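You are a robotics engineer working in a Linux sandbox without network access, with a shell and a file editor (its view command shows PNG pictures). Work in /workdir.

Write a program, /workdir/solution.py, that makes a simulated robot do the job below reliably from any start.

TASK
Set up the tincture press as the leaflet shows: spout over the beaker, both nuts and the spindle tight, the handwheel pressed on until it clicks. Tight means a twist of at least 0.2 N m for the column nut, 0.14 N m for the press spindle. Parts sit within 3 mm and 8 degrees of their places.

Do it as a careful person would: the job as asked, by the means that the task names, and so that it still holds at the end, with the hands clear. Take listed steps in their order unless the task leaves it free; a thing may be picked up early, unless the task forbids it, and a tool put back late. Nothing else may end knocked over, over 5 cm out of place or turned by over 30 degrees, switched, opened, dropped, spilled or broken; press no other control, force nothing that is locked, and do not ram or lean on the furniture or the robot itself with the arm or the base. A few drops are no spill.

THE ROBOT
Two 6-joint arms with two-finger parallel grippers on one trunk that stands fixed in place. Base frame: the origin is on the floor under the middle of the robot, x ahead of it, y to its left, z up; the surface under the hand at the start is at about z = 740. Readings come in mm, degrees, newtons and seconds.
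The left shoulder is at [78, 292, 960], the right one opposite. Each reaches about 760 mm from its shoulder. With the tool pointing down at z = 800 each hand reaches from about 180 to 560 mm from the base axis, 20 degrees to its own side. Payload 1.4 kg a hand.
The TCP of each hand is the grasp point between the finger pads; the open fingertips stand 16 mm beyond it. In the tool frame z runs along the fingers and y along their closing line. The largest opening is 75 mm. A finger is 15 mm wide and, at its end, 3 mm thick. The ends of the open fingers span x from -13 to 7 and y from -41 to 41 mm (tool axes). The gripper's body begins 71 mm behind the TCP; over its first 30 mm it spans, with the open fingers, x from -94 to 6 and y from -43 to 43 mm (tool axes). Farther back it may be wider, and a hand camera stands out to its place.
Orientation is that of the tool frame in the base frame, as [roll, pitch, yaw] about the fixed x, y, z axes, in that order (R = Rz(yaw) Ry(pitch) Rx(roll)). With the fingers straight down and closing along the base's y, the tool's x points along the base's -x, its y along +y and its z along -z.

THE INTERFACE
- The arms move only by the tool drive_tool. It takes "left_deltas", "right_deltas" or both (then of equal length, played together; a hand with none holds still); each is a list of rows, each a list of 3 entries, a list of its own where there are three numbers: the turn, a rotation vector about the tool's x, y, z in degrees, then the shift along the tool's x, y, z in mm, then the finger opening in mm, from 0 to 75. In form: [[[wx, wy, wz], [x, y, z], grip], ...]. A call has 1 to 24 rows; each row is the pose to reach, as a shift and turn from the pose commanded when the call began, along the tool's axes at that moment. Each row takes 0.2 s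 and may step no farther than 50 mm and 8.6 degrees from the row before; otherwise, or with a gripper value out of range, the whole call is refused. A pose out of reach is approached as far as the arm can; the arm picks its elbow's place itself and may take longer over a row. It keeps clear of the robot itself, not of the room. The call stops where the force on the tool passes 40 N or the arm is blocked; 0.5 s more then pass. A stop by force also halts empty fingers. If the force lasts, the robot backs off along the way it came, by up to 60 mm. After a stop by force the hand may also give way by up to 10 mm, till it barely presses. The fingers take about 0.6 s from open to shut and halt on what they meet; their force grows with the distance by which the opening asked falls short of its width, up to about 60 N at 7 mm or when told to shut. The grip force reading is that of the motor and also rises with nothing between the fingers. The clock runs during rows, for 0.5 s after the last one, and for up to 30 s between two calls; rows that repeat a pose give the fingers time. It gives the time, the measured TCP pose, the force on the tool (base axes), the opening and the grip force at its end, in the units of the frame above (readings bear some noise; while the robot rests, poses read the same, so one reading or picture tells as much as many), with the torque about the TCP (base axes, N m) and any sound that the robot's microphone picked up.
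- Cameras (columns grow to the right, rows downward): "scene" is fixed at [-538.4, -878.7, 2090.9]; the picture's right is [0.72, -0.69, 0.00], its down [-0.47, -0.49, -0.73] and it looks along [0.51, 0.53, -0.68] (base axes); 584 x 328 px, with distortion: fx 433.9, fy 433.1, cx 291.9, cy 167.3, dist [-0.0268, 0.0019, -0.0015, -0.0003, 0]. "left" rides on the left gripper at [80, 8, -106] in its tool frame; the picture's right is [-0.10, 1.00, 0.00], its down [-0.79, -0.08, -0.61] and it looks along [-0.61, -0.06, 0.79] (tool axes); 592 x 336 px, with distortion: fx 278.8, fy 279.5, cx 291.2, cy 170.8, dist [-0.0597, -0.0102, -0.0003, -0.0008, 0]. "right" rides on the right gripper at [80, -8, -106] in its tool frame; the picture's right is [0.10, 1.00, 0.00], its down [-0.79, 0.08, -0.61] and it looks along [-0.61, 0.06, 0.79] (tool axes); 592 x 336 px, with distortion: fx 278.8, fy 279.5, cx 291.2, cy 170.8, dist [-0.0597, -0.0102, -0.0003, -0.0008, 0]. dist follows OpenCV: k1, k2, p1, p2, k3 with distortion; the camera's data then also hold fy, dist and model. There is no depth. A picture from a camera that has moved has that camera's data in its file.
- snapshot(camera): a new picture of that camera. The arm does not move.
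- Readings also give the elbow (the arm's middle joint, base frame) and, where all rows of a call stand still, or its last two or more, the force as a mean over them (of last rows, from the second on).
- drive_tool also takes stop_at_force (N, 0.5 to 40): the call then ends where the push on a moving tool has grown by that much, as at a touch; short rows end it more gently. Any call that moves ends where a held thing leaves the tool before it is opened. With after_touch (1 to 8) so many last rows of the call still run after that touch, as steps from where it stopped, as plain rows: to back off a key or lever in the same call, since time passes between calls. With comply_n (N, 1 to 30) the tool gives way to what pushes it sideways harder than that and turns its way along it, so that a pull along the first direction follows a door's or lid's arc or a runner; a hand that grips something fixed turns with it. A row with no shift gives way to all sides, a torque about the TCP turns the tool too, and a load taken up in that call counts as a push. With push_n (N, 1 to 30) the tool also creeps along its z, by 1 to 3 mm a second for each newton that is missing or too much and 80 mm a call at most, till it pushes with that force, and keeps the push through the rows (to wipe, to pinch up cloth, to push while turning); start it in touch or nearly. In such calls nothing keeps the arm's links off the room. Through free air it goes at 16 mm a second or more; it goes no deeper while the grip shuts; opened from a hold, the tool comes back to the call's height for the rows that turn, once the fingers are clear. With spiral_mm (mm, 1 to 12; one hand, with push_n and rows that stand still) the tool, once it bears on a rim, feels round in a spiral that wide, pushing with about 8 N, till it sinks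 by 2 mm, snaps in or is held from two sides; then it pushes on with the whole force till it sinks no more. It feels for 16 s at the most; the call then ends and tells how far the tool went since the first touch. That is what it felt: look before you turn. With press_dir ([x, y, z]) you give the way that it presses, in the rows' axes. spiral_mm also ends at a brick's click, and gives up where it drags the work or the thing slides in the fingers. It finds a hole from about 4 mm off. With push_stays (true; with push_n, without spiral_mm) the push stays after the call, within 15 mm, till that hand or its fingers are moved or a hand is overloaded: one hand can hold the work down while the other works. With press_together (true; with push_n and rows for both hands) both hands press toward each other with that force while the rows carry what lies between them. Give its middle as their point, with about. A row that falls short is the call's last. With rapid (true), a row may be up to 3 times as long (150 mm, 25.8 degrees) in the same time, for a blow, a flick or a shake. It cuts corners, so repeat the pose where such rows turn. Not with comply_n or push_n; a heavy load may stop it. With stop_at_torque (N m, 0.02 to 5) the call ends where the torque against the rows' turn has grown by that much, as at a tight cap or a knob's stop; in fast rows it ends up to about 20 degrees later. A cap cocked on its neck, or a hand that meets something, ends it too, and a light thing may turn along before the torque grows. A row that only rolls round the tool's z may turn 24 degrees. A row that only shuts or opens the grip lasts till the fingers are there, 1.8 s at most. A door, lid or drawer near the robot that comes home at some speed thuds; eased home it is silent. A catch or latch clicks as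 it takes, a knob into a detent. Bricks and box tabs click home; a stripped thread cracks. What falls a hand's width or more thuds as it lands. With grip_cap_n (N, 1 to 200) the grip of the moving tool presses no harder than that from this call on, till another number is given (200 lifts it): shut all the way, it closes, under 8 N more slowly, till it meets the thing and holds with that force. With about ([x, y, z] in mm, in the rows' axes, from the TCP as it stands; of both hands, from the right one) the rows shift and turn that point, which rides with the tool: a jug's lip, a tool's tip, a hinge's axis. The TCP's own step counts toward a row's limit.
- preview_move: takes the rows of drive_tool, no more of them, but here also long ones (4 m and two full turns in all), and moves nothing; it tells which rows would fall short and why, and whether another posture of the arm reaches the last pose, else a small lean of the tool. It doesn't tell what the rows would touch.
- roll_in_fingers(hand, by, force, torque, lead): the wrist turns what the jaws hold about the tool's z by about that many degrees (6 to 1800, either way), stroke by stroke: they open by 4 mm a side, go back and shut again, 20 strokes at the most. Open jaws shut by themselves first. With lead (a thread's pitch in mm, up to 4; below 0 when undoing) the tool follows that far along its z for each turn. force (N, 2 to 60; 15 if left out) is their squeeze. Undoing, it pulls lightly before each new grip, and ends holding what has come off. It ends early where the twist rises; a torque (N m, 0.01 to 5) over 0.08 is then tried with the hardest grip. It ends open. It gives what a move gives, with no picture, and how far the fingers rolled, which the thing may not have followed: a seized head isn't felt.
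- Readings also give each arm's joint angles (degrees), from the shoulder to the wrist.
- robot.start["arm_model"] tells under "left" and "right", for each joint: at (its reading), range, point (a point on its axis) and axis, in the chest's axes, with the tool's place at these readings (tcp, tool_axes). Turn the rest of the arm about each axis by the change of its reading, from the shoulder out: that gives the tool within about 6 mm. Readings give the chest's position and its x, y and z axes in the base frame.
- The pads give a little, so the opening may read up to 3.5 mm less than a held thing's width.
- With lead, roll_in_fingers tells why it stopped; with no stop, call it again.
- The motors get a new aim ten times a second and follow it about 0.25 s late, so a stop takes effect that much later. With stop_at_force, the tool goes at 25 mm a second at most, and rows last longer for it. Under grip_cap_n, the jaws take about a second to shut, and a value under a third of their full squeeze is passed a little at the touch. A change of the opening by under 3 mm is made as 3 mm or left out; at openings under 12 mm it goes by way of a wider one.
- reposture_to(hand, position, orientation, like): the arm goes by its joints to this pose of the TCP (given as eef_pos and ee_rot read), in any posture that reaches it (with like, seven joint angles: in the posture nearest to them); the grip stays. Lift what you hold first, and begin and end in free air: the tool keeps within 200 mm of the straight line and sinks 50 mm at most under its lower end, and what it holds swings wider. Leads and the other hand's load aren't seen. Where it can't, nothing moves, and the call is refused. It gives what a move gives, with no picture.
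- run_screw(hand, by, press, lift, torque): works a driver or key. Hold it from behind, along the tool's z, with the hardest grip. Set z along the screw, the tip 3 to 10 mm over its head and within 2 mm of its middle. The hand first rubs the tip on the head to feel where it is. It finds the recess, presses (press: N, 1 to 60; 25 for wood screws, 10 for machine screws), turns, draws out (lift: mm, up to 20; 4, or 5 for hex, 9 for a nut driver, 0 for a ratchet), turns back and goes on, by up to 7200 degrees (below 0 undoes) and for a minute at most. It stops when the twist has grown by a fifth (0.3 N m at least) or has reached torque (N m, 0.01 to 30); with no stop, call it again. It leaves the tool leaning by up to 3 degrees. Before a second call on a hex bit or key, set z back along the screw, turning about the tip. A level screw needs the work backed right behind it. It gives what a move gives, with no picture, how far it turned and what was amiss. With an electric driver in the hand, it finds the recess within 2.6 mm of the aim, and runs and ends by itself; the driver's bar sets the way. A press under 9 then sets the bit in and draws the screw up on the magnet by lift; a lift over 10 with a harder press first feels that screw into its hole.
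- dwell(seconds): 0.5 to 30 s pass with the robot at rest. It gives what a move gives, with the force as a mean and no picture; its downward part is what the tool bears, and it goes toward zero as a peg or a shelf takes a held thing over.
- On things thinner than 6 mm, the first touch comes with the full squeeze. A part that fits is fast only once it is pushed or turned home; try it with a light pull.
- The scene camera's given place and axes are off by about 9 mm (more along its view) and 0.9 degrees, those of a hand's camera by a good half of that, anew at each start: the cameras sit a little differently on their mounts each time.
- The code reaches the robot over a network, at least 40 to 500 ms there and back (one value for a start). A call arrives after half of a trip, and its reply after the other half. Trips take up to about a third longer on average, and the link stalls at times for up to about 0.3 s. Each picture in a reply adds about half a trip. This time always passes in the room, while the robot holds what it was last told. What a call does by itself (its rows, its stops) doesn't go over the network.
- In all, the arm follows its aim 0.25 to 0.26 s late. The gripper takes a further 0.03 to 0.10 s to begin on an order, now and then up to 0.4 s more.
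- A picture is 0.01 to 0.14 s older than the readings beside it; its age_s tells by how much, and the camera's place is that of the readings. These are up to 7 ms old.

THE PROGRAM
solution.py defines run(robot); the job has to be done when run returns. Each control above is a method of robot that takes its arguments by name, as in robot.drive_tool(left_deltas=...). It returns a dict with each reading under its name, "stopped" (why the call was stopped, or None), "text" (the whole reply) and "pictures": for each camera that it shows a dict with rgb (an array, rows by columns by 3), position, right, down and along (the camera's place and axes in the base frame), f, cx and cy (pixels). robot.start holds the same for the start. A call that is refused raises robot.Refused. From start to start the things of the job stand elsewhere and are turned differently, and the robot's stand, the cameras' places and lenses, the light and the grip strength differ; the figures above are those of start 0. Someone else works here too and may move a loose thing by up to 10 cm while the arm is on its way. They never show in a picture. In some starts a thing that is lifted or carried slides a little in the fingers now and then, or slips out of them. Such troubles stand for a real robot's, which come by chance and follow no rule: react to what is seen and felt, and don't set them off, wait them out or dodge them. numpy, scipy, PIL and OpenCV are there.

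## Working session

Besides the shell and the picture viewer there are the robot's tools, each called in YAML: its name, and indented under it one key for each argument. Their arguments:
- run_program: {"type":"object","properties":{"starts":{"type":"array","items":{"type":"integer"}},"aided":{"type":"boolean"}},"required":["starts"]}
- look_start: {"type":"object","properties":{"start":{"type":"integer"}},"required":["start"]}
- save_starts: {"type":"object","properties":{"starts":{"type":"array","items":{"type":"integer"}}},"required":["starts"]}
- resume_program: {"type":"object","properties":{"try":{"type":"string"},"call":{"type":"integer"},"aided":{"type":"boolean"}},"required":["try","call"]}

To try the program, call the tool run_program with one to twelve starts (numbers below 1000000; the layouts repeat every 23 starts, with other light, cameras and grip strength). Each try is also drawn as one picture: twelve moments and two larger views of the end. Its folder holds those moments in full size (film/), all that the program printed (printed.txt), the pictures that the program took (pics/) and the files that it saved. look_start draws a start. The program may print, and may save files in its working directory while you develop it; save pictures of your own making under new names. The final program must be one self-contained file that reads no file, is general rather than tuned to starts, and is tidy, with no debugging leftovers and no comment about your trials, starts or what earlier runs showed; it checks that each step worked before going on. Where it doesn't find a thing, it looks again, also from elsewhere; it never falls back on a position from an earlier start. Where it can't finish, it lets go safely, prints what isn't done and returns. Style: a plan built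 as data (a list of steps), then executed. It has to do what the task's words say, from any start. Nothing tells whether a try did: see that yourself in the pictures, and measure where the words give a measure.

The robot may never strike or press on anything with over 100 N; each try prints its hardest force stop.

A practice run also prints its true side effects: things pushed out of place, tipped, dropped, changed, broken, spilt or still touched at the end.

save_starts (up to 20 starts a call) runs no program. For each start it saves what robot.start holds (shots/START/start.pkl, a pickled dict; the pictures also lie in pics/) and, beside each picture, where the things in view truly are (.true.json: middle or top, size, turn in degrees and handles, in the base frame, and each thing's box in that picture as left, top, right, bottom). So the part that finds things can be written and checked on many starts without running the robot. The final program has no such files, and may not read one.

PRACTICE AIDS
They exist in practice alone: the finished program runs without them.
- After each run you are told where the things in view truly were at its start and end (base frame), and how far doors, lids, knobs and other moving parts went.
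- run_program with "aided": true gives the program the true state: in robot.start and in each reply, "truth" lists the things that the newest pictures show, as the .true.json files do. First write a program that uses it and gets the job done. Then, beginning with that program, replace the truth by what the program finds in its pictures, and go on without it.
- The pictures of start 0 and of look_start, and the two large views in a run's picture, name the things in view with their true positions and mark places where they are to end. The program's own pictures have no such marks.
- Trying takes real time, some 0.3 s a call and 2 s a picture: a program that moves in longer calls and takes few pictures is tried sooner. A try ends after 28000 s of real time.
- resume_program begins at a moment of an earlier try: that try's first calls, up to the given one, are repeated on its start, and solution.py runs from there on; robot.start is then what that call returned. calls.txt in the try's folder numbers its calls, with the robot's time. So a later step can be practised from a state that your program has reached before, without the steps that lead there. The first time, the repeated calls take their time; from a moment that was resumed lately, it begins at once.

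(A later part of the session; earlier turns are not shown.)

run_program:
  starts: [7]
  aided: true

```text
start 7: the program ran to its end; ended at 95 s after 29 calls; force stops 0; side effects: none; picture: runs/022_start7/film.png
truly, at the start (base frame, mm): press base middle [431.0, -457.0, 842.0], turned 43.0 degrees; small beaker middle [407.0, -268.0, 760.0], turned 124.0 degrees; drip pan middle [694.0, -313.0, 751.0], turned -39.0 degrees; drain plate middle [764.0, -200.0, 745.0], turned 55.0 degrees; press basket middle [637.0, -213.0, 775.0], turned 130.0 degrees; herb bundle middle [534.0, -302.0, 764.0], turned -48.0 degrees; press piston middle [450.0, -91.0, 755.0], turned -17.0 degrees; pressure block middle [554.0, -194.0, 752.0], turned 45.0 degrees; crossbar middle [240.0, -749.0, 751.0], turned 40.0 degrees; column nut middle [491.0, -582.0, 747.0], turned 86.0 degrees; column nut middle [285.0, -526.0, 747.0], turned -108.0 degrees; press spindle middle [425.0, -632.0, 751.0], turned -136.0 degrees; handwheel middle [259.0, -362.0, 749.0], turned -36.0 degrees; screw rest middle [168.0, -663.0, 757.0], turned -135.0 degrees
truly, at the end (base frame, mm): press base middle [431.0, -457.0, 842.0], turned 43.0 degrees; small beaker middle [407.0, -268.0, 760.0], turned 124.0 degrees; drip pan middle [694.0, -313.0, 751.0], turned -39.0 degrees; drain plate middle [764.0, -200.0, 745.0], turned 55.0 degrees; press basket middle [637.0, -213.0, 775.0], turned 130.0 degrees; herb bundle middle [534.0, -302.0, 764.0], turned -48.0 degrees; press piston middle [450.0, -91.0, 755.0], turned -17.0 degrees; pressure block middle [554.0, -194.0, 752.0], turned 45.0 degrees; crossbar middle [240.0, -749.0, 751.0], turned 40.0 degrees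; column nut middle [491.0, -582.0, 747.0], turned 86.0 degrees; column nut middle [285.0, -526.0, 747.0], turned -108.0 degrees; press spindle middle [425.0, -632.0, 751.0], turned -136.0 degrees; handwheel middle [259.0, -362.0, 749.0], turned -36.0 degrees
```

```bash
cd /workdir; cat runs/022_start7/notes.txt | sed 's/  */ /g;s/\[ /[/g;s/\. / /g' | cut -c1-150
```

```text
 3 6 l [-19 -16 106 77 91 -4.] dev [1 -0.1 -0.7 0.4 0.1 1 ] mm [2 -4 4.]
 4 9 r [17 5 95 62 92 -25.] dev [-0.2 -0.2 -0.1 0.1 -0.5 -0.4] mm [-0 0 1.]
 5 12 r [34 15 85 73 93 -55.] dev [-0.3 -0.8 0.7 -0.1 -0.3 0.1] mm [-2 -2 1.]
 6 14 r [43 16 77 78 93 -70.] dev [-0.3 -0.6 0.1 0.2 -0.2 0.1] mm [-1 -3 3.]
 7 16 r [51 18 69 83 94 -85.] dev [-0.1 -0.6 0.1 0.2 0 0.2] mm [-1 -2 3.]
 8 18 r [51 38 66 70 93 -85.] dev [-0.1 -0.6 0.4 -0 0 0.2] mm [-1 -1 3.]
 9 23 r [51 53 64 61 93 -85.] dev [0 0 -0.2 0.3 -0 0.2] mm [-0 0 1.]
 11 29 r [49 33 57 65 117 54.] dev [0.4 0.5 0.2 -0.3 -0.3 -0.2] mm [-2 4 -5.]
 12 33 r [49 37 55 63 117 53.] dev [0.1 0.2 0.2 0.1 0.1 0.1] mm [-1 -0 -3.]
 14 40 r [43 45 63 55 64 90.] dev [0.1 0.3 -0 0.2 0.2 -0 ] mm [-1 -0 -3.]
 15 44 r [43 55 63 50 64 105.] dev [0.1 0.1 -0.1 0.1 0.2 -0 ] mm [-0 0 -1.]
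 16 48 r [43 64 63 45 64 105.] dev [0.2 0.4 -0.3 0.1 0.1 0.1] mm [-1 0 -3.]
 17 52 r [43 64 63 45 64 110.] dev [0.1 0.3 0.5 -0.4 0.1 0 ] mm [-2 -1 -5.]
 18 56 r [43 64 63 45 64 113.] dev [-0 0.3 0.7 -0.2 0.1 -0.1] mm [-2 -3 -6.]
 19 60 r [43 64 63 45 64 116.] dev [-0 0.2 0.2 -0.2 0.1 0 ] mm [-1 -1 -3.]
 22 69 r [50 30 70 70 90 0.] dev [-0 0.1 0.3 -0.2 -0 -0.1] mm [-0 -1 -2.]
 23 73 r [57 30 70 70 90 0.] dev [0.1 0.3 -0.2 0.1 0 0.2] mm [-0 1 -1.]
 24 77 r [64 30 70 70 90 0.] dev [-0.1 0.1 0.3 -0.3 -0 -0.1] mm [1 -0 -2.]
 25 81 r [71 30 70 70 90 0.] dev [0.1 0.1 -0.2 0.1 -0.1 0.1] mm [-1 1 0.]
 27 87 r [40 5 80 70 90 0.] dev [0.1 -0.1 0.1 -0.1 0.1 0.1] mm [-0 0 0.]
 28 91 r [50 5 80 70 90 0.] dev [0.1 0.1 0.1 0 0.1 0.1] mm [-1 0 -1.]
 29 95 r [60 5 80 70 90 0.] dev [0 0.1 0 0 -0.1 0 ] mm [-0 0 -0.]
```

```bash
cd /workdir; ls; wc -l src/*.py; cat mk.sh; cat tmp/ed.py; ls runs 2>/dev/null | tail -30
```

```text
__pycache__
dev
mk.sh
old
pics
runs
shots
solution.py
src
start0
tmp
   186 src/a_geometry.py
   239 src/b_shapes.py
   251 src/c_vision.py
   207 src/d_belief.py
   233 src/e_arms.py
   312 src/f_planning.py
   159 src/g_finding.py
   170 src/h_scout.py
   309 src/i_carrier.py
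   292 src/j_fitter.py
    72 src/k_plan.py
  2430 total
# dev build: tmp/dev.py; with "s" as first argument also solution.py
cat src/[a-y]_*.py dev/exp.py > tmp/dev.py; python -m py_compile tmp/dev.py
if [ "$1" = s ]; then shift; cat tmp/dev.py $(for f in "$@"; do echo dev/$f.py; done) > solution.py; python -m py_compile solution.py; fi
import sys,glob
def sub(path,old,new,count=1):
    if '/' not in path:path=glob.glob(f'/workdir/src/{path}*.py')[0][9:]
    s=open('/workdir/'+path).read()
    if s.count(old)<1:print('MISSING in',path,':',old[:70]);return
    if s.count(old)>1 and count==1:print('AMBIGUOUS in',path,':',old[:70]);return
    open('/workdir/'+path,'w').write(s.replace(old,new))
def cut(path,a,b,new):
    "replace from the start of a up to (not including) b"
    if '/' not in path:path=glob.glob(f'/workdir/src/{path}*.py')[0][9:]
    s=open('/workdir/'+path).read()
    if s.count(a)!=1:print('BAD START in',path,s.count(a),a[:70]);return
    i=s.index(a);j=len(s) if b is None else s.index(b,i+1)
    open('/workdir/'+path,'w').write(s[:i]+new+s[j:])
018_start3
018_start5
018_start7
019_start0
019_start1
020_start0
020_start1
020_start10
020_start11
020_start18
020_start2
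020_start20
020_start3
020_start4
020_start5
020_start7
020_start9
021_start12
021_start13
021_start14
021_start15
021_start26
021_start30
021_start32
021_start34
021_start41
021_start43
021_start6
021_start8
022_start7
```

```bash
cd /workdir; cat src/i_*.py
```

```text
# ---------------------------------------------------------------- taking, setting down and drawing over the table

RELAY = 1.5  # the cost of setting a part down and taking it up once more
STEP = 15.0
FINGER_WAIST = np.array([[7, 7, -10], [7, -7, -10], [-29, 4, -10], [-29, -4, -10]])
# Points on top of the low parts, most of them in holes, where a fingertip can draw them along.
TOUCH_POINTS = {"bar": ((0, 0, 22), (-72, 0, 17.8), (72, 0, 17.8)), "plate": ((0, 0, 10),), "nut": ((0, 0, 14),),
                "wheel": ((0, 0, 18),), "block": ((0, 0, 24),), "piston": ((0, 0, 29.5),), "pan": ((0, 0, 10),),
                "spindle": ((-12.8, 0, 67.5),), "herb": ((0, 0, 47),)}


@dataclass
class Haul:
    """A way to draw a part over the table: by which of its points, with which hand pose, and through which poses."""
    cost: float
    point: np.ndarray
    path: np.ndarray
    in_the_way: list
    arm: Arm = None
    hand: np.ndarray = None


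class Carrier(Scout):
    """Moves parts about on the table and gets them into the right hand."""

    def __init__(self, robot):
        super().__init__(robot)
        self.whim, self.chance, self.waiting = 0.0, np.random.default_rng(0), set()

    def best(self, costs, whim=0.0):
        """The index of the least cost; after a setback, of one of the lesser ones."""
        if np.isinf(costs.min(initial=np.inf)):
            raise Setback("the arms cannot get there")
        return best_of(costs + (self.whim + whim) * self.chance.random(costs.shape))

    def see_held(self, arm, eyes, *others, slip=1.0):
        """Updates how the held part lies in the fingers, with a wider search if it has swung or slid."""
        thing = arm.held
        if arm.empty:
            raise Setback(f"the {thing.kind} slipped out of the fingers")
        self.belief.let_slip(thing, slip)
        self.see(eyes, *others, thing)
        if thing.support < 0.5:
            swings = [pose(rot_y(angle), [0, 0, 8 + slide]) @ pose(p=[0, 0, -8]) @ thing.local
                      for angle in span(24, 6) for slide in (0, 5)]
            self.belief.let_slip(thing, 2)
            needed = max(0.6, 1.35 * thing.support)
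            if any(self.belief.match(view, thing, needed, swings) >= needed for view in self.views):
                return True
        return thing.support >= 0.4

    def grasp(self, arm, thing, grip):
        """Takes up the part that the hand hovers over. Tells whether it was still there."""
        handling, lift = HANDLING[thing.kind], 20 if thing.parent is None else 35
        arm.glide(backed_off(thing.pose @ grip, 22))
        self.see([arm], thing)
        if thing.support < 0.25:
            self.withdraw(arm, 48)
            return False
        arm.glide(thing.pose @ grip, speed=8)
        if norm(arm.pose[:3, 3] - (thing.pose @ grip)[:3, 3]) > 2:
            arm.settle(thing.pose @ grip)
        self.see([arm], thing)
        if norm(arm.pose[:3, 3] - (thing.pose @ grip)[:3, 3]) > 4.5:
            raise Setback(f"the hand did not get to the {thing.kind}")
        arm.jaws(0, 5, grip_cap_n=handling.force)
        local = inverse(arm.pose) @ thing.pose
        if not handling.fits(arm.opening):
            arm.jaws(handling.coming(thing))
            raise Setback(f"the jaws missed the {thing.kind}")
        local[1, 3] = inverse(grip)[1, 3]
        self.belief.put(thing, arm, local, (1.5, 1.5, 1, 2, 2, 2))
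        arm.held = thing
        arm.glide(raised(arm.pose, lift), backed_off(raised(arm.pose, lift), 50 - lift), speed=15)
        self.see_held(arm, [arm])
        return True

    def take(self, thing, onward):
        """Takes a part with the arm and grip that suit best; `onward()` gives, per arm and grip, the cost of going on."""
        handling, moves = HANDLING[thing.kind], 0
        if thing not in self.things and not self.search(thing, [], IN_REACH):
            raise Setback(f"the {thing.kind} is nowhere to be seen")
        for attempt in range(10):
            places = likenesses(thing.kind, thing.pose)
            costs = np.array([self.room.table_costs(arm.side, thing, places, handling.grips) for arm in self.arms])
            if costs.min() > 4.5 and thing.parent is None and moves < 6 and self.free_up(thing):
                moves += 1
                continue
            a, k, g = self.best(costs + onward(costs.min(1))[:, None], max(attempt - moves - 1, 0))
            arm, grip = self.arms[a], inverse(thing.pose) @ places[k] @ handling.grips[g]
            self.make_way(arm)
            self.travel(arm, backed_off(thing.pose @ grip, 70), handling.coming(thing))
            if self.confirm(arm, thing) and self.grasp(arm, thing, grip):
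                return arm
        raise Setback(f"the {thing.kind} could not be taken")

    def let_go(self, arm, parent, T, spread):
        """Opens the jaws on the held part, which then stands at T, and draws the hand back."""
        thing = arm.held
        arm.jaws(HANDLING[thing.kind].loose, 3)
        self.belief.put(thing, parent, T if parent is None else inverse(parent.pose) @ T, spread)
        arm.held = None
        self.withdraw(arm, 30)

    def set_down(self, arm, places, extra):
        """Sets the held part down in the one of those poses that suits best, given an extra cost for each."""
        thing = arm.held
        place = places[self.best(self.room.table_costs(arm.side, thing, places, inverse(thing.local)[None])[..., 0] + extra)]
        self.make_way(arm)
        self.travel(arm, raised(place @ inverse(thing.local), 30))
        self.see_held(arm, [arm])
        arm.bear([place @ inverse(thing.local)], thing.local[:3, 3], -1.5 * UP, speed=8, shake=1.2)
        arm.relax()
        self.let_go(arm, None, pose(place[:3, :3], [*thing.position[:2], place[2, 3]]), doubt_on_table(thing.kind, 3))
        self.see([arm], thing)

    def nearest_side(self, thing):
        return min(SIGN, key=lambda side: reach_of(side, thing.middle))

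    def fetch(self, thing, seating):
        """Gets a part into a hand that can seat it, if need be by way of the table. `seating` prices an arm's grips."""
        grips = HANDLING[thing.kind].grips
        direct = np.array([seating(arm.side, grips) for arm in self.arms])
        alike = 1 if thing.kind == "spindle" else min(24, len(HANDLING[thing.kind].turns))

        def relays():
            places, crowding = self.room.stops(thing)
            there = np.array([self.room.table_costs(arm.side, thing, places, grips) for arm in self.arms])
            later = (there + direct[:, None, None]).min((0, 3)).reshape(-1, alike, 24 // alike).min(1)
            return places, there, np.tile(later, alike) + crowding + RELAY

        def onward(taking):
            if (taking + direct).min() < taking.min() + direct.min() + RELAY:
                return direct
            _, there, later = relays()
            return np.minimum(direct, (there + later[..., None]).min((1, 2), initial=np.inf))

        for relayed in range(4):
            arm = thing.parent if isinstance(thing.parent, Arm) else self.take(thing, onward)
            grip = inverse(thing.local)[None]
            cost = seating(arm.side, grip)[0] - relayed
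            if cost < direct.min() + RELAY:
                return arm
            places, _, later = relays()
            if cost < (self.room.table_costs(arm.side, thing, places, grip)[..., 0] + later).min(initial=np.inf):
                return arm
            self.set_down(arm, places, later)
        raise Setback(f"no grip on the {thing.kind} suits its seat")

    def put_aside(self, thing, keep_off):
        places, crowding = self.room.stops(thing, [keep_off])
        there = np.array([self.room.table_costs(arm.side, thing, places, HANDLING[thing.kind].grips) for arm in self.arms])
        arm = self.take(thing, lambda _: (there + crowding[..., None]).min((1, 2), initial=np.inf))
        self.set_down(arm, places, crowding + np.min([reach_of(side, places[..., 3]) for side in SIGN], 0) / 400)

    def holds(self, thing):
        """Points by which a part can be drawn, each with hand poses and their extra costs."""
        if thing is self.base:
            heights = (75, 95, 115, 135)
            grips = np.vstack([pinch(height, 8, PITCHES[4::2]) for height in heights])
            for at in COLUMNS:
                hands = (thing.pose @ pose(rot_z(ANY_TURN[::2]), [*at, 0]))[:, None] @ grips
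                yield np.r_[at, 110], hands.reshape(-1, 4, 4), np.tile(np.repeat(heights, len(grips) // 4) / 60, 24)
        for point in np.array(TOUCH_POINTS.get(thing.kind, ()), float):
            hands = pokes(apply(thing.pose, point) + UP, ANY_TURN, [0, 15, 30, 38, 45, 50, 55, 59, 62],
                          [0, 45, -45, 65, -65, 110, -110])
            steepness = apply(hands, FINGER_WAIST)[..., 2].min(1) - apply(thing.pose, point)[2]
            yield point, hands, (180 - tilt_of(hands)) / 80 + 2.5 * np.exp(-steepness / 7)

    def plan_haul(self, thing, merit, worth):
        """The best way to draw a part to where `merit` is low, if it costs less than `worth`."""
        opening, foot, hauls, starts = 34 if thing is self.base else 0, foot_of(thing), [], {}
        maps = {other: apart_from(other.skin) for other in self.room.standing(thing)}
        movable = [other for other in maps if self.can_take(other)]
        lengths = STEP * np.arange(1, 21)
        for point, hands, extra in self.holds(thing):
            places = [thing.pose]
            for _ in lengths:
                places.append(drawn(thing.shape, places[-1], point, STEP * heading(np.arange(0, 360, 10.0))))
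            places = np.stack(places[1:], 1)
            off_table = on_map(self.room.off_table, apply(places, np.array([thing.shape.middle, point]))).max(-1) > -15
            astray = self.room.outside(apply(places, foot)).max(-1) > 30
            costs = merit(places) + lengths / 400 + np.where(np.cumsum(off_table | astray, 1) > 0, np.inf, 0)
            met = {}
            for other, gaps in maps.items():
                now, gap = on_map(gaps, apply(thing.pose, foot)).min() - 3, on_map(gaps, apply(places, foot)).min(-1)
                met[other] = np.cumsum(gap < np.minimum(now, 8 + 0.07 * lengths), 1) > 0
                met[other] |= (gap < min(now, 0.22 * thing.shape.height)) & (other in movable)
                costs = costs + np.where(met[other], RELAY if other in movable else np.inf, 0)
            extra = extra + self.whim * self.chance.random(len(hands))
            starts[tuple(point)] = [(hands, extra + self.room.costs(
                arm.side, [hands, backed_off(hands, 20), backed_off(hands, 50)], opening)) for arm in self.arms]
            hauls += [Haul(costs[way, step], point, places[way, :step + 1], [other for other in met if met[other][way, step]])
                      for way, step in np.argwhere(costs < worth)]
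        hauls.sort(key=lambda haul: haul.cost)
        best, before = Haul(np.inf, None, None, []), thing.local
        least = min(costs.min() for each in starts.values() for _, costs in each) if starts else np.inf
        for haul in hauls[:40] + hauls[40:400:6]:
            for arm, (hands, costs) in zip(self.arms, starts[tuple(haul.point)]):
                kept = np.flatnonzero(haul.cost + costs < best.cost)
                costs = costs[kept]
                for thing.local in haul.path[[-1, len(haul.path) // 2]]:
                    there = shifted(hands[kept], apply(thing.local, haul.point) - apply(before, haul.point))
                    costs = costs + 0.5 * self.room.costs(arm.side, [there, backed_off(there, 35)], opening, haul.in_the_way)
                thing.local = before
                if haul.cost + costs.min(initial=np.inf) < best.cost:
                    best = replace(haul, cost=haul.cost + costs.min(), arm=arm, hand=hands[kept[costs.argmin()]])
        return best if best.cost < least + worth + 1 else None

    def can_take(self, thing):
        """Whether a part is within easy reach and not itself waiting for room."""
        if thing.kind not in HANDLING or thing in self.waiting:
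            return False
        hands = likenesses(thing.kind, thing.pose)[:, None] @ HANDLING[thing.kind].grips
        return any((awkwardness(side, hands)[tilt_of(hands) > 124] < 1.5).any() for side in SIGN)

    def haul(self, thing, merit, worth):
        """Clears the way and draws a part along, if a way is worth it. Tells whether one was."""
        for _ in range(8):
            haul = self.plan_haul(thing, merit, worth)
            if haul is None:
                return False
            if haul.in_the_way:
                swept = apart_from(apply(np.vstack([thing.pose[None], haul.path]), foot_of(thing)).reshape(-1, 3))
                self.put_aside(min(haul.in_the_way, key=lambda other: other.middle[0]), swept - 15 - thing.shape.height / 7)
                continue
            hold = inverse(thing.pose) @ haul.hand
            self.make_way(haul.arm, haul.path[len(haul.path) // 2][:3, 3])
            self.travel(haul.arm, backed_off(haul.hand, 50), 34 if thing is self.base else 0)
            if self.see([haul.arm], thing) if thing is self.base else self.confirm(haul.arm, thing):
                self.drag(haul.arm, thing, haul.point, thing.pose @ hold, apply(haul.path[-1], haul.point))
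                return True
            self.search(thing, self.views, norm(CELLS - thing.middle[:2]) < 130)
        raise Setback(f"the way for the {thing.kind} could not be cleared")

    def poke(self, arm, thing, hand, way):
        """Presses a fingertip on a part, a little short of its point, so that drawing it lets it sink into the hole."""
        hold = inverse(thing.pose) @ shifted(hand, -2 * unit(way))
        for rise in (10, 5):
            arm.settle(raised(thing.pose @ hold, rise), speed=8)
            self.see([arm], thing)
        arm.bear([raised(thing.pose @ hold, -2)], 16 * UP, -8 * UP)
        return raised(thing.pose @ hold, -2)

    def drag(self, arm, thing, point, hand, to):
        """Pinches the base by a column, or presses a fingertip on a part, and draws that point to a place."""
        way, tip = (to - apply(thing.pose, point)) * [1, 1, 0], apply(inverse(hand) @ thing.pose, point)
        if thing is self.base:
            force = 6 * unit(way)
            arm.settle(hand, speed=8)
            arm.jaws(0, 4, grip_cap_n=30)
        else:
            force, hand = (4 + 0.5 * HANDLING[thing.kind].weight) * unit(way) - 8 * UP, self.poke(arm, thing, hand, way)
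        eyes, going = [arm.other, arm] if thing is self.base else [arm], True
        for share in np.linspace(0, 1, 1 + math.ceil(norm(way) / 45))[1:]:
            before = apply(arm.pose, tip)
            try:
                arm.bear([shifted(hand, share * way)], tip, force, speed=8)
            except Stop:
                going = False
            T = drawn(thing.shape, thing.pose, point, (apply(arm.pose, tip) - before) * [1, 1, 0])
            self.belief.put(thing, None, T, doubt_on_table(thing.kind, 5))
            self.belief.loosen(arm.stance, PLAY)
            guesses = [turned(T, angle, apply(T, point)) for angle in span(24, 6)]
            if not (self.see(eyes, thing, guesses=guesses) and going):
                break
        arm.relax()
        if thing is self.base:
            arm.jaws(34)
        self.withdraw(arm, 45)
        self.belief.loosen(thing, doubt_on_table(thing.kind, 3))
        self.see(eyes, thing)
        if thing is self.base:
            self.belief.loosen(thing, doubt_on_table(thing.kind, 7))
            self.examine(thing.middle, 380, thing)
        if thing.support < 0.55:
            self.search(thing, self.views, norm(CELLS - thing.middle[:2]) < 130)

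    def free_up(self, thing):
        """Draws a part nearer, or else takes away what stands before it. Tells whether there was a way to."""
        if not self.can_take(thing) and self.draw_near(thing):
            return True
        back = (shoulder(self.nearest_side(thing)) - thing.middle) * [1, 1, 0]
        lane = apart_from(np.vstack([thing.skin, thing.skin + unit(back) * np.clip(norm(back) - 450, 0, 170)])) - 45
        near = [other for other in self.room.standing(thing) if on_map(lane, other.skin).min() < 0 and self.can_take(other)]
        if not near:
            return self.draw_near(thing)
        self.waiting.add(thing)
        try:
            self.put_aside(min(near, key=lambda other: on_map(lane, other.skin).min() - other.shape.height), lane)
        finally:
            self.waiting.remove(thing)
        return True

    def draw_near(self, thing):
        """Draws a part that no hand can take to where one can."""
        grips = HANDLING[thing.kind].grips
        spins = pose()[None] if thing.kind == "spindle" else HANDLING[thing.kind].spins[::1 + len(HANDLING[thing.kind].turns) // 16]
        hands = (spins[:, None] @ grips[::2]).reshape(-1, 4, 4)
        crowd = np.min([apart_from(other.skin) for other in self.room.standing(thing)], 0)

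        def merit(places):
            tries = places[..., None, :, :] @ hands
            ease = np.min([awkwardness(side, tries) + ((180 - tilt_of(tries)) / 40) ** 2 for side in SIGN], (0, -1))
            return ease + 3 * np.exp(-on_map(crowd, apply(places, foot_of(thing))).min(-1).clip(0, None) / 15)

        return self.haul(thing, merit, 7)
```

```bash
cd /workdir; cat src/j_*.py src/k_*.py
```

```text
# ---------------------------------------------------------------- putting the press together

# Where to try, in mm from the seat's middle, when a part will not go in.
FEELERS = ((0, 0, 0), (0, 0, 0), (1, 0, 0), (-1, 0, 0), (0, 1, 0), (0, -1, 0))
# Forces (N) and sizes of shaking that ease a part down once it has entered.
EASINGS = ((3, 1.3), (3, 2.0), (5, 1.3), (2, 2.6), (6, 2.0))
# Grips for turning an upright part.
TWIST_GRIPS = {"nut": pinch(3, 6, np.arange(0.0, 61, 5)), "spindle": pinch(62, 6, np.arange(0.0, 91, 7.5))}


@dataclass(eq=False)
class Seat:
    """Where a part belongs. `entry`, `halt` and `slack` are heights above its home."""
    kind: str
    on: str  # the part that it is centred on
    height: float  # of its underside over that part's
    entry: float  # where it first meets what guides it
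    halt: float = 0.0  # how far the hand takes it
    slack: float = 1.8  # how much higher still counts as in
    at: tuple = PEDESTAL
    marks: tuple = ((0.0, 0.0, 0.0),)  # the points of the part that are lined up
    aim: float = 1.0  # how exactly it must be lined up
    reach: float = 430.0  # up to which distance from the shoulder the arm is exact enough
    pitch: float = 0.0  # of its thread
    twist: float = 0.0  # N m that it is tightened to
    thing: Thing = None

    def strain(self, distance):
        return (np.maximum(distance - self.reach, 0) / 80) ** 2 + (np.maximum(275 - distance, 0) / 40) ** 2


class Fitter(Carrier):
    """Seats, screws on and presses on the parts."""

    def part_for(self, seat):
        """The part for a seat; of the nuts, one that is still loose."""
        if seat.thing is None:
            loose = [thing for thing in self.parts if thing.kind == seat.kind and thing.parent is None]
            return min(loose, key=lambda thing: norm(thing.position - self.place(seat)[:3, 3]))
        return seat.thing

    def place(self, seat, yaw=0.0, rise=0.0):
        on = self.part(seat.on)
        x, y, _ = apply(on.pose, np.r_[seat.at, 0] if on is self.base else on.shape.height * UP)
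        return raised(pose(rot_z(yaw_of(self.base.pose) + yaw), [x, y, on.position[2] + seat.height]), rise)

    def rise(self, seat):
        return seat.thing.position[2] - self.place(seat)[2, 3]

    def place_base(self, seats):
        """Draws the base to where the arms work well on those seats and all of it is surely on the table."""
        def merit(places):
            overhang = on_map(self.room.off_table, apply(places, foot_of(self.base))).max(-1)
            total = (np.maximum(overhang - 3, 0) / 7) ** 2
            for seat in seats:
                spot, part = apply(places, np.r_[seat.at, 0]), self.part_for(seat)
                far = [reach_of(side, part.middle) > 590 and side != self.nearest_side(part) for side in SIGN]
                reaches = [reach_of(side, spot) for side in SIGN]
                total += np.min([seat.strain(reach) + RELAY * relay for reach, relay in zip(reaches, far)], 0)
                total += (np.maximum(np.max(reaches, 0) - seat.reach - 150, 0) / 200) ** 2
            return total

        for _ in range(4):
            if not self.haul(self.base, merit, merit(self.base.pose) - RELAY):
                break

    def seating(self, seat):
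        """Prices an arm's grips for seating the part."""
        def costs(side, grips):
            T, entry = self.place(seat, 0, seat.halt), seat.entry - seat.halt
            if seat.pitch:
                found = self.room.sweeps(side, seat.thing, T, grips, 0, entry + HOVER, 135)[0]
            else:
                found = self.room.seat_costs(side, seat.thing, T @ HANDLING[seat.kind].spins, grips, entry).min(0)
            return found + seat.strain(reach_of(side, T[:3, 3]))

        return costs

    def watch(self, arm, seat):
        """Brings the other hand's camera to look at the seat from the side. Returns the arms that see it."""
        points = apply(self.place(seat, 0, seat.entry + np.array([-12.0, -4, 4, 12, 20])), np.array(seat.marks))
        q = self.room.vantage(arm.other, points.reshape(-1, 3), [15, 28, 42], [260, 320, 390, 480], crosswise=True)
        return [arm, arm.other] if self.reaches(arm.other, q, 0) else [arm]

    def see_seat(self, arm, eyes, seat, slip=1.0):
        return self.see_held(arm, eyes, self.base, self.part(seat.on), slip=slip)

    def touch_down(self, arm, eyes, seat, yaw, aside):
        """Lines the part up just over its seat, then lowers it by the shoulder alone, while friction holds the rest."""
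        thing, marks = seat.thing, np.array(seat.marks)
        for patience in (0.8, 1.0, 1.2, 1.5, 2.0):
            arc = twists(arm.side, arm.stance.true_joints(), thing.position)[:3, 1]
            q = solve(arm.side, shifted(self.place(seat, yaw, seat.entry), aside) @ inverse(thing.local))
            if self.room.clearances(arm.side, q[None], arm.opening)[0, 2:].min() < -4:
                raise Setback(f"the {seat.kind} has turned too far in the fingers")
            arm.settle(forward(arm.side, q + [0, 6 / arc[2], 0, 0, 0, 0]), speed=8)
            self.see_seat(arm, eyes, seat, 0.3)
            off = apply(thing.pose, marks) - apply(self.place(seat, yaw, seat.entry), marks) - aside
            above = off[:, 2].mean()
            if norm((off - arc * above / arc[2])[:, :2]).max() < patience * seat.aim:
                break
        q = arm.aim.copy()
        q[1] = arm.joints[1] - (above + 4) / arc[2] - arm.sag[1] + STICTION[1] * arm.friction[1] + 0.3
        arm.run(list(np.linspace(arm.aim, q, 6)[1:]) + [q])
        self.see_seat(arm, eyes, seat, 0.5)

    def ease_down(self, arm, eyes, seat, yaw):
        """Pushes the part lightly and shakes it. Tells whether it went all the way in."""
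        thing = seat.thing
        for number, (force, shake) in enumerate(EASINGS):
            rise = self.rise(seat)
            if number > 1:
                arm.glide(self.place(seat, yaw, rise + 3) @ inverse(thing.local), speed=4)
            to = seat.halt if rise < seat.entry - 3 else max(seat.halt, seat.entry - 8)
            arm.bear([self.place(seat, yaw, to) @ inverse(thing.local)], thing.local[:3, 3],
                     -force * UP * (seat.kind != "herb"), shake=shake)
            self.see_seat(arm, eyes, seat)
            if self.rise(seat) < seat.halt + seat.slack:
                return True
            if self.rise(seat) > seat.entry - 3:
                return False
        return False

    def insert(self, arm, seat, yaw, took=lambda: True):
        """Puts the held part in its seat, anew until it is in and `took()`. Returns the arms that watch."""
        thing = seat.thing
        self.make_way(arm)
        self.travel(arm, self.place(seat, yaw, seat.entry + HOVER) @ inverse(thing.local))
        for aside in FEELERS:
            eyes = self.watch(arm, seat)
            if not self.see_seat(arm, eyes, seat):
                raise Setback(f"the {seat.kind} does not show in the fingers")
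            self.touch_down(arm, eyes, seat, yaw, (1 + self.whim) * np.array(aside))
            if self.ease_down(arm, eyes, seat, yaw) and took():
                return eyes
            arm.bear([self.place(seat, yaw, seat.entry + 9) @ inverse(thing.local)], thing.local[:3, 3], 0 * UP, 6, 1.3)
        raise Setback(f"the {seat.kind} would not go in")

    def stack(self, seat):
        """Sets a part in its seat, lets go, and looks whether it sits right."""
        thing = seat.thing = self.part_for(seat)
        arm, spins = self.fetch(thing, self.seating(seat)), HANDLING[seat.kind].spins
        costs = self.room.seat_costs(arm.side, thing, self.place(seat, 0, seat.halt) @ spins, inverse(thing.local)[None],
                                     seat.entry - seat.halt)
        yaw = HANDLING[seat.kind].turns[self.best(costs)[0]]
        eyes = self.insert(arm, seat, yaw)
        arm.relax()
        self.let_go(arm, self.base, raised(thing.pose, -seat.halt), (1.5, 1.5, 1.5, 2, 2, 2))
        seated = inverse(self.base.pose) @ self.place(seat, yaw_of(thing.local))
        self.see(eyes[::-1], self.base, self.part(seat.on), thing, guesses=[thing.local, seated])
        miss = inverse(self.place(seat, yaw)) @ thing.pose
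        flaw = max(norm(miss[:2, 3]) / 4, miss[2, 3] / (seat.slack + 1), tilt_of(miss) / 4,
                   abs(yaw_of(miss)) / 5 if seat.kind == "pan" else 0)
        if flaw > 1 + self.whim / 3 and thing.support >= 0.4 and seat.kind != "herb":
            raise Setback(f"the {seat.kind} sits askew")
        self.settle_in(seat, max(0, self.rise(seat)) if seat.kind == "wheel" else 0)
        for view in self.views:
            self.belief.match(view, thing, 0.5)

    def settle_in(self, seat, rise):
        """Takes the part to stand upright on its seat's axis."""
        T = pose(rot_z(yaw_of(seat.thing.pose)), self.place(seat, 0, rise)[:3, 3])
        self.belief.put(seat.thing, self.base, inverse(self.base.pose) @ T, (0.7, 0.7, 1, 0.4, 0.4, 2))

    def turn(self, arm, T, grip, first, last, force, **options):
        """Swings the hand round a part at T to the last of two yaws, bearing down. Returns the yaw that it gets to."""
        def yaw():
            middle = (first + last) / 2
            return middle + wrap(yaw_of(inverse(T) @ arm.pose @ inverse(grip)) - middle)

        hands = T @ pose(rot_z(np.linspace(yaw(), last, 17)[1:])) @ grip
        with contextlib.suppress(Stop):
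            arm.bear(list(hands), apply(inverse(grip), grip[2, 3] * UP), -force * UP, speed=35, **options)
        return yaw()

    def start_thread(self, seat):
        """Sets the part on its thread and turns it until a light pull no longer lifts it."""
        thing = seat.thing
        arm = self.fetch(thing, self.seating(seat))
        (cost,), (first,), (last,) = self.room.sweeps(
            arm.side, thing, self.place(seat, 0, seat.halt), inverse(thing.local)[None], 0, seat.entry + HOVER - seat.halt, 135)

        def took():
            self.park(arm.other)
            T, grip = self.place(seat, 0, self.rise(seat)), inverse(thing.local)
            self.turn(arm, T, grip, first, last, 4)
            height = thing.position[2]
            arm.bear([arm.pose], thing.local[:3, 3], 4 * UP, shake=1.3)
            lifted = thing.position[2] - height
            arm.relax()
            if lifted > 4:
                self.turn(arm, raised(T, lifted), grip, last, first, 0)
            return lifted <= 4

        self.insert(arm, seat, first, took)
        self.let_go(arm, self.base, pose(rot_z(yaw_of(thing.pose)), self.place(seat, 0, seat.halt - 1)[:3, 3]), (0.7, 0.7, 2, 0.4, 0.4, 2))

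    def screw_on(self, seat):
        """Starts a part on its thread and turns it, stroke by stroke, until the twist stops one stroke after the other."""
        thing = seat.thing = self.part_for(seat)
        if thing.parent is not self.base:
            self.start_thread(seat)
        handling, grips, rise = HANDLING[seat.kind], TWIST_GRIPS[seat.kind], max(self.rise(seat), 0)
        sweeps = np.array([self.room.sweeps(arm.side, thing, self.place(seat, 0, rise), grips, rise, 0, 210) for arm in self.arms])
        a, g = self.best(sweeps[:, 0] + (180 - tilt_of(grips)) / 50)
        arm, grip, (first, last) = self.arms[a], grips[g], sweeps[a, 1:, g]
        self.make_way(arm)
        self.travel(arm, backed_off(self.place(seat, first, rise) @ grip, 30), handling.loose)
        self.see([arm], self.base, thing)
        stalls, at_home = 0, 0.0
        for _ in range(int((rise / seat.pitch + 3) * 360 / (first - last) * 1.5)):
            T = self.place(seat, 0, max(self.rise(seat), 0))
            if norm(arm.pose[:3, 3] - (T @ pose(rot_z(first)) @ grip)[:3, 3]) > 2.5:
                arm.settle(T @ pose(rot_z(first)) @ grip, speed=10)
            angle = first - self.stroke(arm, seat, T, grip, first, last)
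            self.settle_in(seat, max(self.rise(seat) - seat.pitch * angle / 360, 0))
            self.turn(arm, self.place(seat, 0, self.rise(seat)), grip, last, first, 0)
            self.see([arm], self.base, thing)
            at_home += angle * (self.rise(seat) < seat.slack / 2)
            stalls = (stalls + 1) * (angle < first - last - 8 and self.rise(seat) < 2 * seat.slack)
            if stalls >= (2 if angle < 25 else 3) or at_home > 360 * (1 + seat.slack / seat.pitch):
                return self.withdraw(arm, 30)
        raise Setback(f"the {seat.kind} did not come tight")

    def stroke(self, arm, seat, T, grip, first, last):
        """Grips, turns until the twist is enough, and lets go. Returns the yaw that the hand gets to."""
        handling, near = HANDLING[seat.kind], self.rise(seat) < seat.slack + seat.pitch / 2
        arm.jaws(0, 3, grip_cap_n=handling.force)
        if not handling.fits(arm.opening):
            gone = arm.opening < handling.width / 2
            arm.jaws(handling.loose)
            if gone:
                self.mislay(arm, seat.thing)
            raise Setback(f"the jaws missed the {seat.kind}")
        yaw = self.turn(arm, T, grip, first, last, 2, turn=3 if near else 8, stop_at_torque=seat.twist * (2 - near))
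        arm.run([arm.joints - arm.sag] * 4, [0, 0, handling.loose, handling.loose])
        return yaw

    def press_on(self, seat):
        """Sets a part in its seat and presses on its middle, harder and harder, until it clicks."""
        if seat.thing is None or seat.thing.parent is not self.base:
            self.link.clicks = 0
            self.stack(seat)
        if self.link.clicks:
            return
        thing, top = seat.thing, seat.thing.shape.height * UP
        hands = pokes(apply(thing.pose, top) + 2 * UP, ANY_TURN, np.arange(0.0, 61, 5), [0])
        tips = apply(inverse(hands), apply(thing.pose, top))
        costs = [self.room.costs(arm.side, [hands, backed_off(hands, 25)], 0)
                 + [norm(arm.strain(q, tip, UP)) * 4 for q, tip in zip(solve(arm.side, hands), tips)] for arm in self.arms]
        a, k = self.best(np.array(costs))
        arm, hold = self.arms[a], inverse(thing.pose) @ hands[k]
        self.make_way(arm)
        self.travel(arm, backed_off(hands[k], 25), 0)
        self.see([arm], self.base, thing)
        arm.settle(thing.pose @ hold, speed=6)
        for force in (4, 10, 15, 20, 25, 30, 35):
            if not self.link.clicks:
                arm.bear([raised(thing.pose @ hold, -3)], tips[k], -force * UP, shake=1.0)
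        arm.relax()
        self.withdraw(arm, 30)
        if not self.link.clicks:
            raise Setback(f"the {seat.kind} did not click")

    def mislay(self, arm, thing):
        """Draws the hand back and looks for a part that is not where it was taken to be."""
        arm.held = None
        self.belief.put(thing, None, lying(thing.kind, *thing.middle[:2]), doubt_on_table(thing.kind, 10))
        self.withdraw(arm, 45)
        self.search(thing, [], norm(CELLS - thing.middle[:2]) < 200)

    def recover(self):
        """Frees the hands after a setback; what one of them holds is set down on the table."""
        for arm in self.arms:
            thing = arm.held
            arm.relax()
            if thing is None:
                if self.elbow_room(arm) < 15:
                    arm.jaws(min(75, arm.opening + 12), 3)
                    self.withdraw(arm, 45)
            elif arm.empty:
                self.mislay(arm, thing)
            else:
                if slack(solve(arm.side, raised(arm.pose, 30))) > 0:
                    arm.glide(raised(arm.pose, 30), speed=6)
                self.set_down(arm, *self.room.stops(thing))

    def clear_off(self):
        for arm in self.arms:
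            self.make_way(arm)


# ---------------------------------------------------------------- the plan

@dataclass
class Step:
    says: str
    action: object
    arguments: tuple = ()
    needed: bool = True


def make_plan():
    """The leaflet's steps in their order."""
    beaker = Seat("beaker", "base", 20, 4, slack=2.5, at=BEAKER_RING)
    pan = Seat("pan", "base", 62, 6, marks=((0, 0, 0), (0, -45, 0)), aim=1.4)
    plate = Seat("plate", "pan", 3, 12, halt=4, aim=1.3)
    basket = Seat("basket", "plate", 0, 11)
    herb = Seat("herb", "basket", 10, 60, halt=29, slack=4, aim=2.5)
    piston = Seat("piston", "basket", 58, 12, slack=3)
    block = Seat("block", "piston", 25, 5, slack=3)
    bar = Seat("bar", "base", COLUMN_TOP, 27.5, marks=((-72, 0, 0), (72, 0, 0)), reach=380)
    nuts = [Seat("nut", "base", 196.3, 8.7, halt=8, slack=3, at=at, reach=390, pitch=1.25, twist=0.3)
            for at in COLUMNS]
    spindle = Seat("spindle", "bar", -15, 37, halt=20, slack=4, reach=340, pitch=5, twist=0.22)
    wheel = Seat("wheel", "spindle", 73, 12, slack=5.5, reach=360)
    return [
        Step("find the parts", Fitter.survey),
        Step("draw the base near", Fitter.place_base, ([beaker, pan, plate, basket, herb, piston, block],), needed=False),
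        Step("stand the beaker in the brass ring", Fitter.stack, (beaker,)),
        Step("set the drip pan in the steel ring, its spout over the beaker", Fitter.stack, (pan,)),
        Step("lay the drain plate on the pan's pin", Fitter.stack, (plate,)),
        Step("stand the basket round the plate", Fitter.stack, (basket,)),
        Step("put the herb bundle in the basket", Fitter.stack, (herb,)),
        Step("put the piston in the basket", Fitter.stack, (piston,)),
        Step("set the pressure block on the piston", Fitter.stack, (block,)),
        Step("draw the base nearer", Fitter.place_base, ([bar, *nuts, spindle, wheel],), needed=False),
        Step("lay the crossbar on the columns", Fitter.stack, (bar,)),
        Step("tighten the first column nut", Fitter.screw_on, (nuts[0],)),
        Step("tighten the second column nut", Fitter.screw_on, (nuts[1],)),
        Step("screw the spindle in tight", Fitter.screw_on, (spindle,)),
        Step("press the handwheel on until it clicks", Fitter.press_on, (wheel,)),
        Step("take the hands clear", Fitter.clear_off),
    ]


def succeeds(action, *arguments):
    try:
        action(*arguments)
    except Setback as setback:
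        print("Setback:", setback)
        return False
    return True


def carry_out(fitter, step):
    """Does a step; after a setback, frees the hands and goes about it a little differently."""
    for fitter.whim in (0.0, 0.5, 1.0, 1.5, 2.0)[:5 if step.needed else 3]:
        if succeeds(step.action, fitter, *step.arguments):
            return True
        any(succeeds(fitter.recover) for _ in range(3))
    return False


def run(robot):
    fitter, plan = Fitter(robot), make_plan()
    for number, step in enumerate(plan):
        if not carry_out(fitter, step) and step.needed:
            succeeds(fitter.clear_off)
            print("Not done:", "; ".join(left.says for left in plan[number:-1] if left.needed))
            return
    print("The press is set up.")
```

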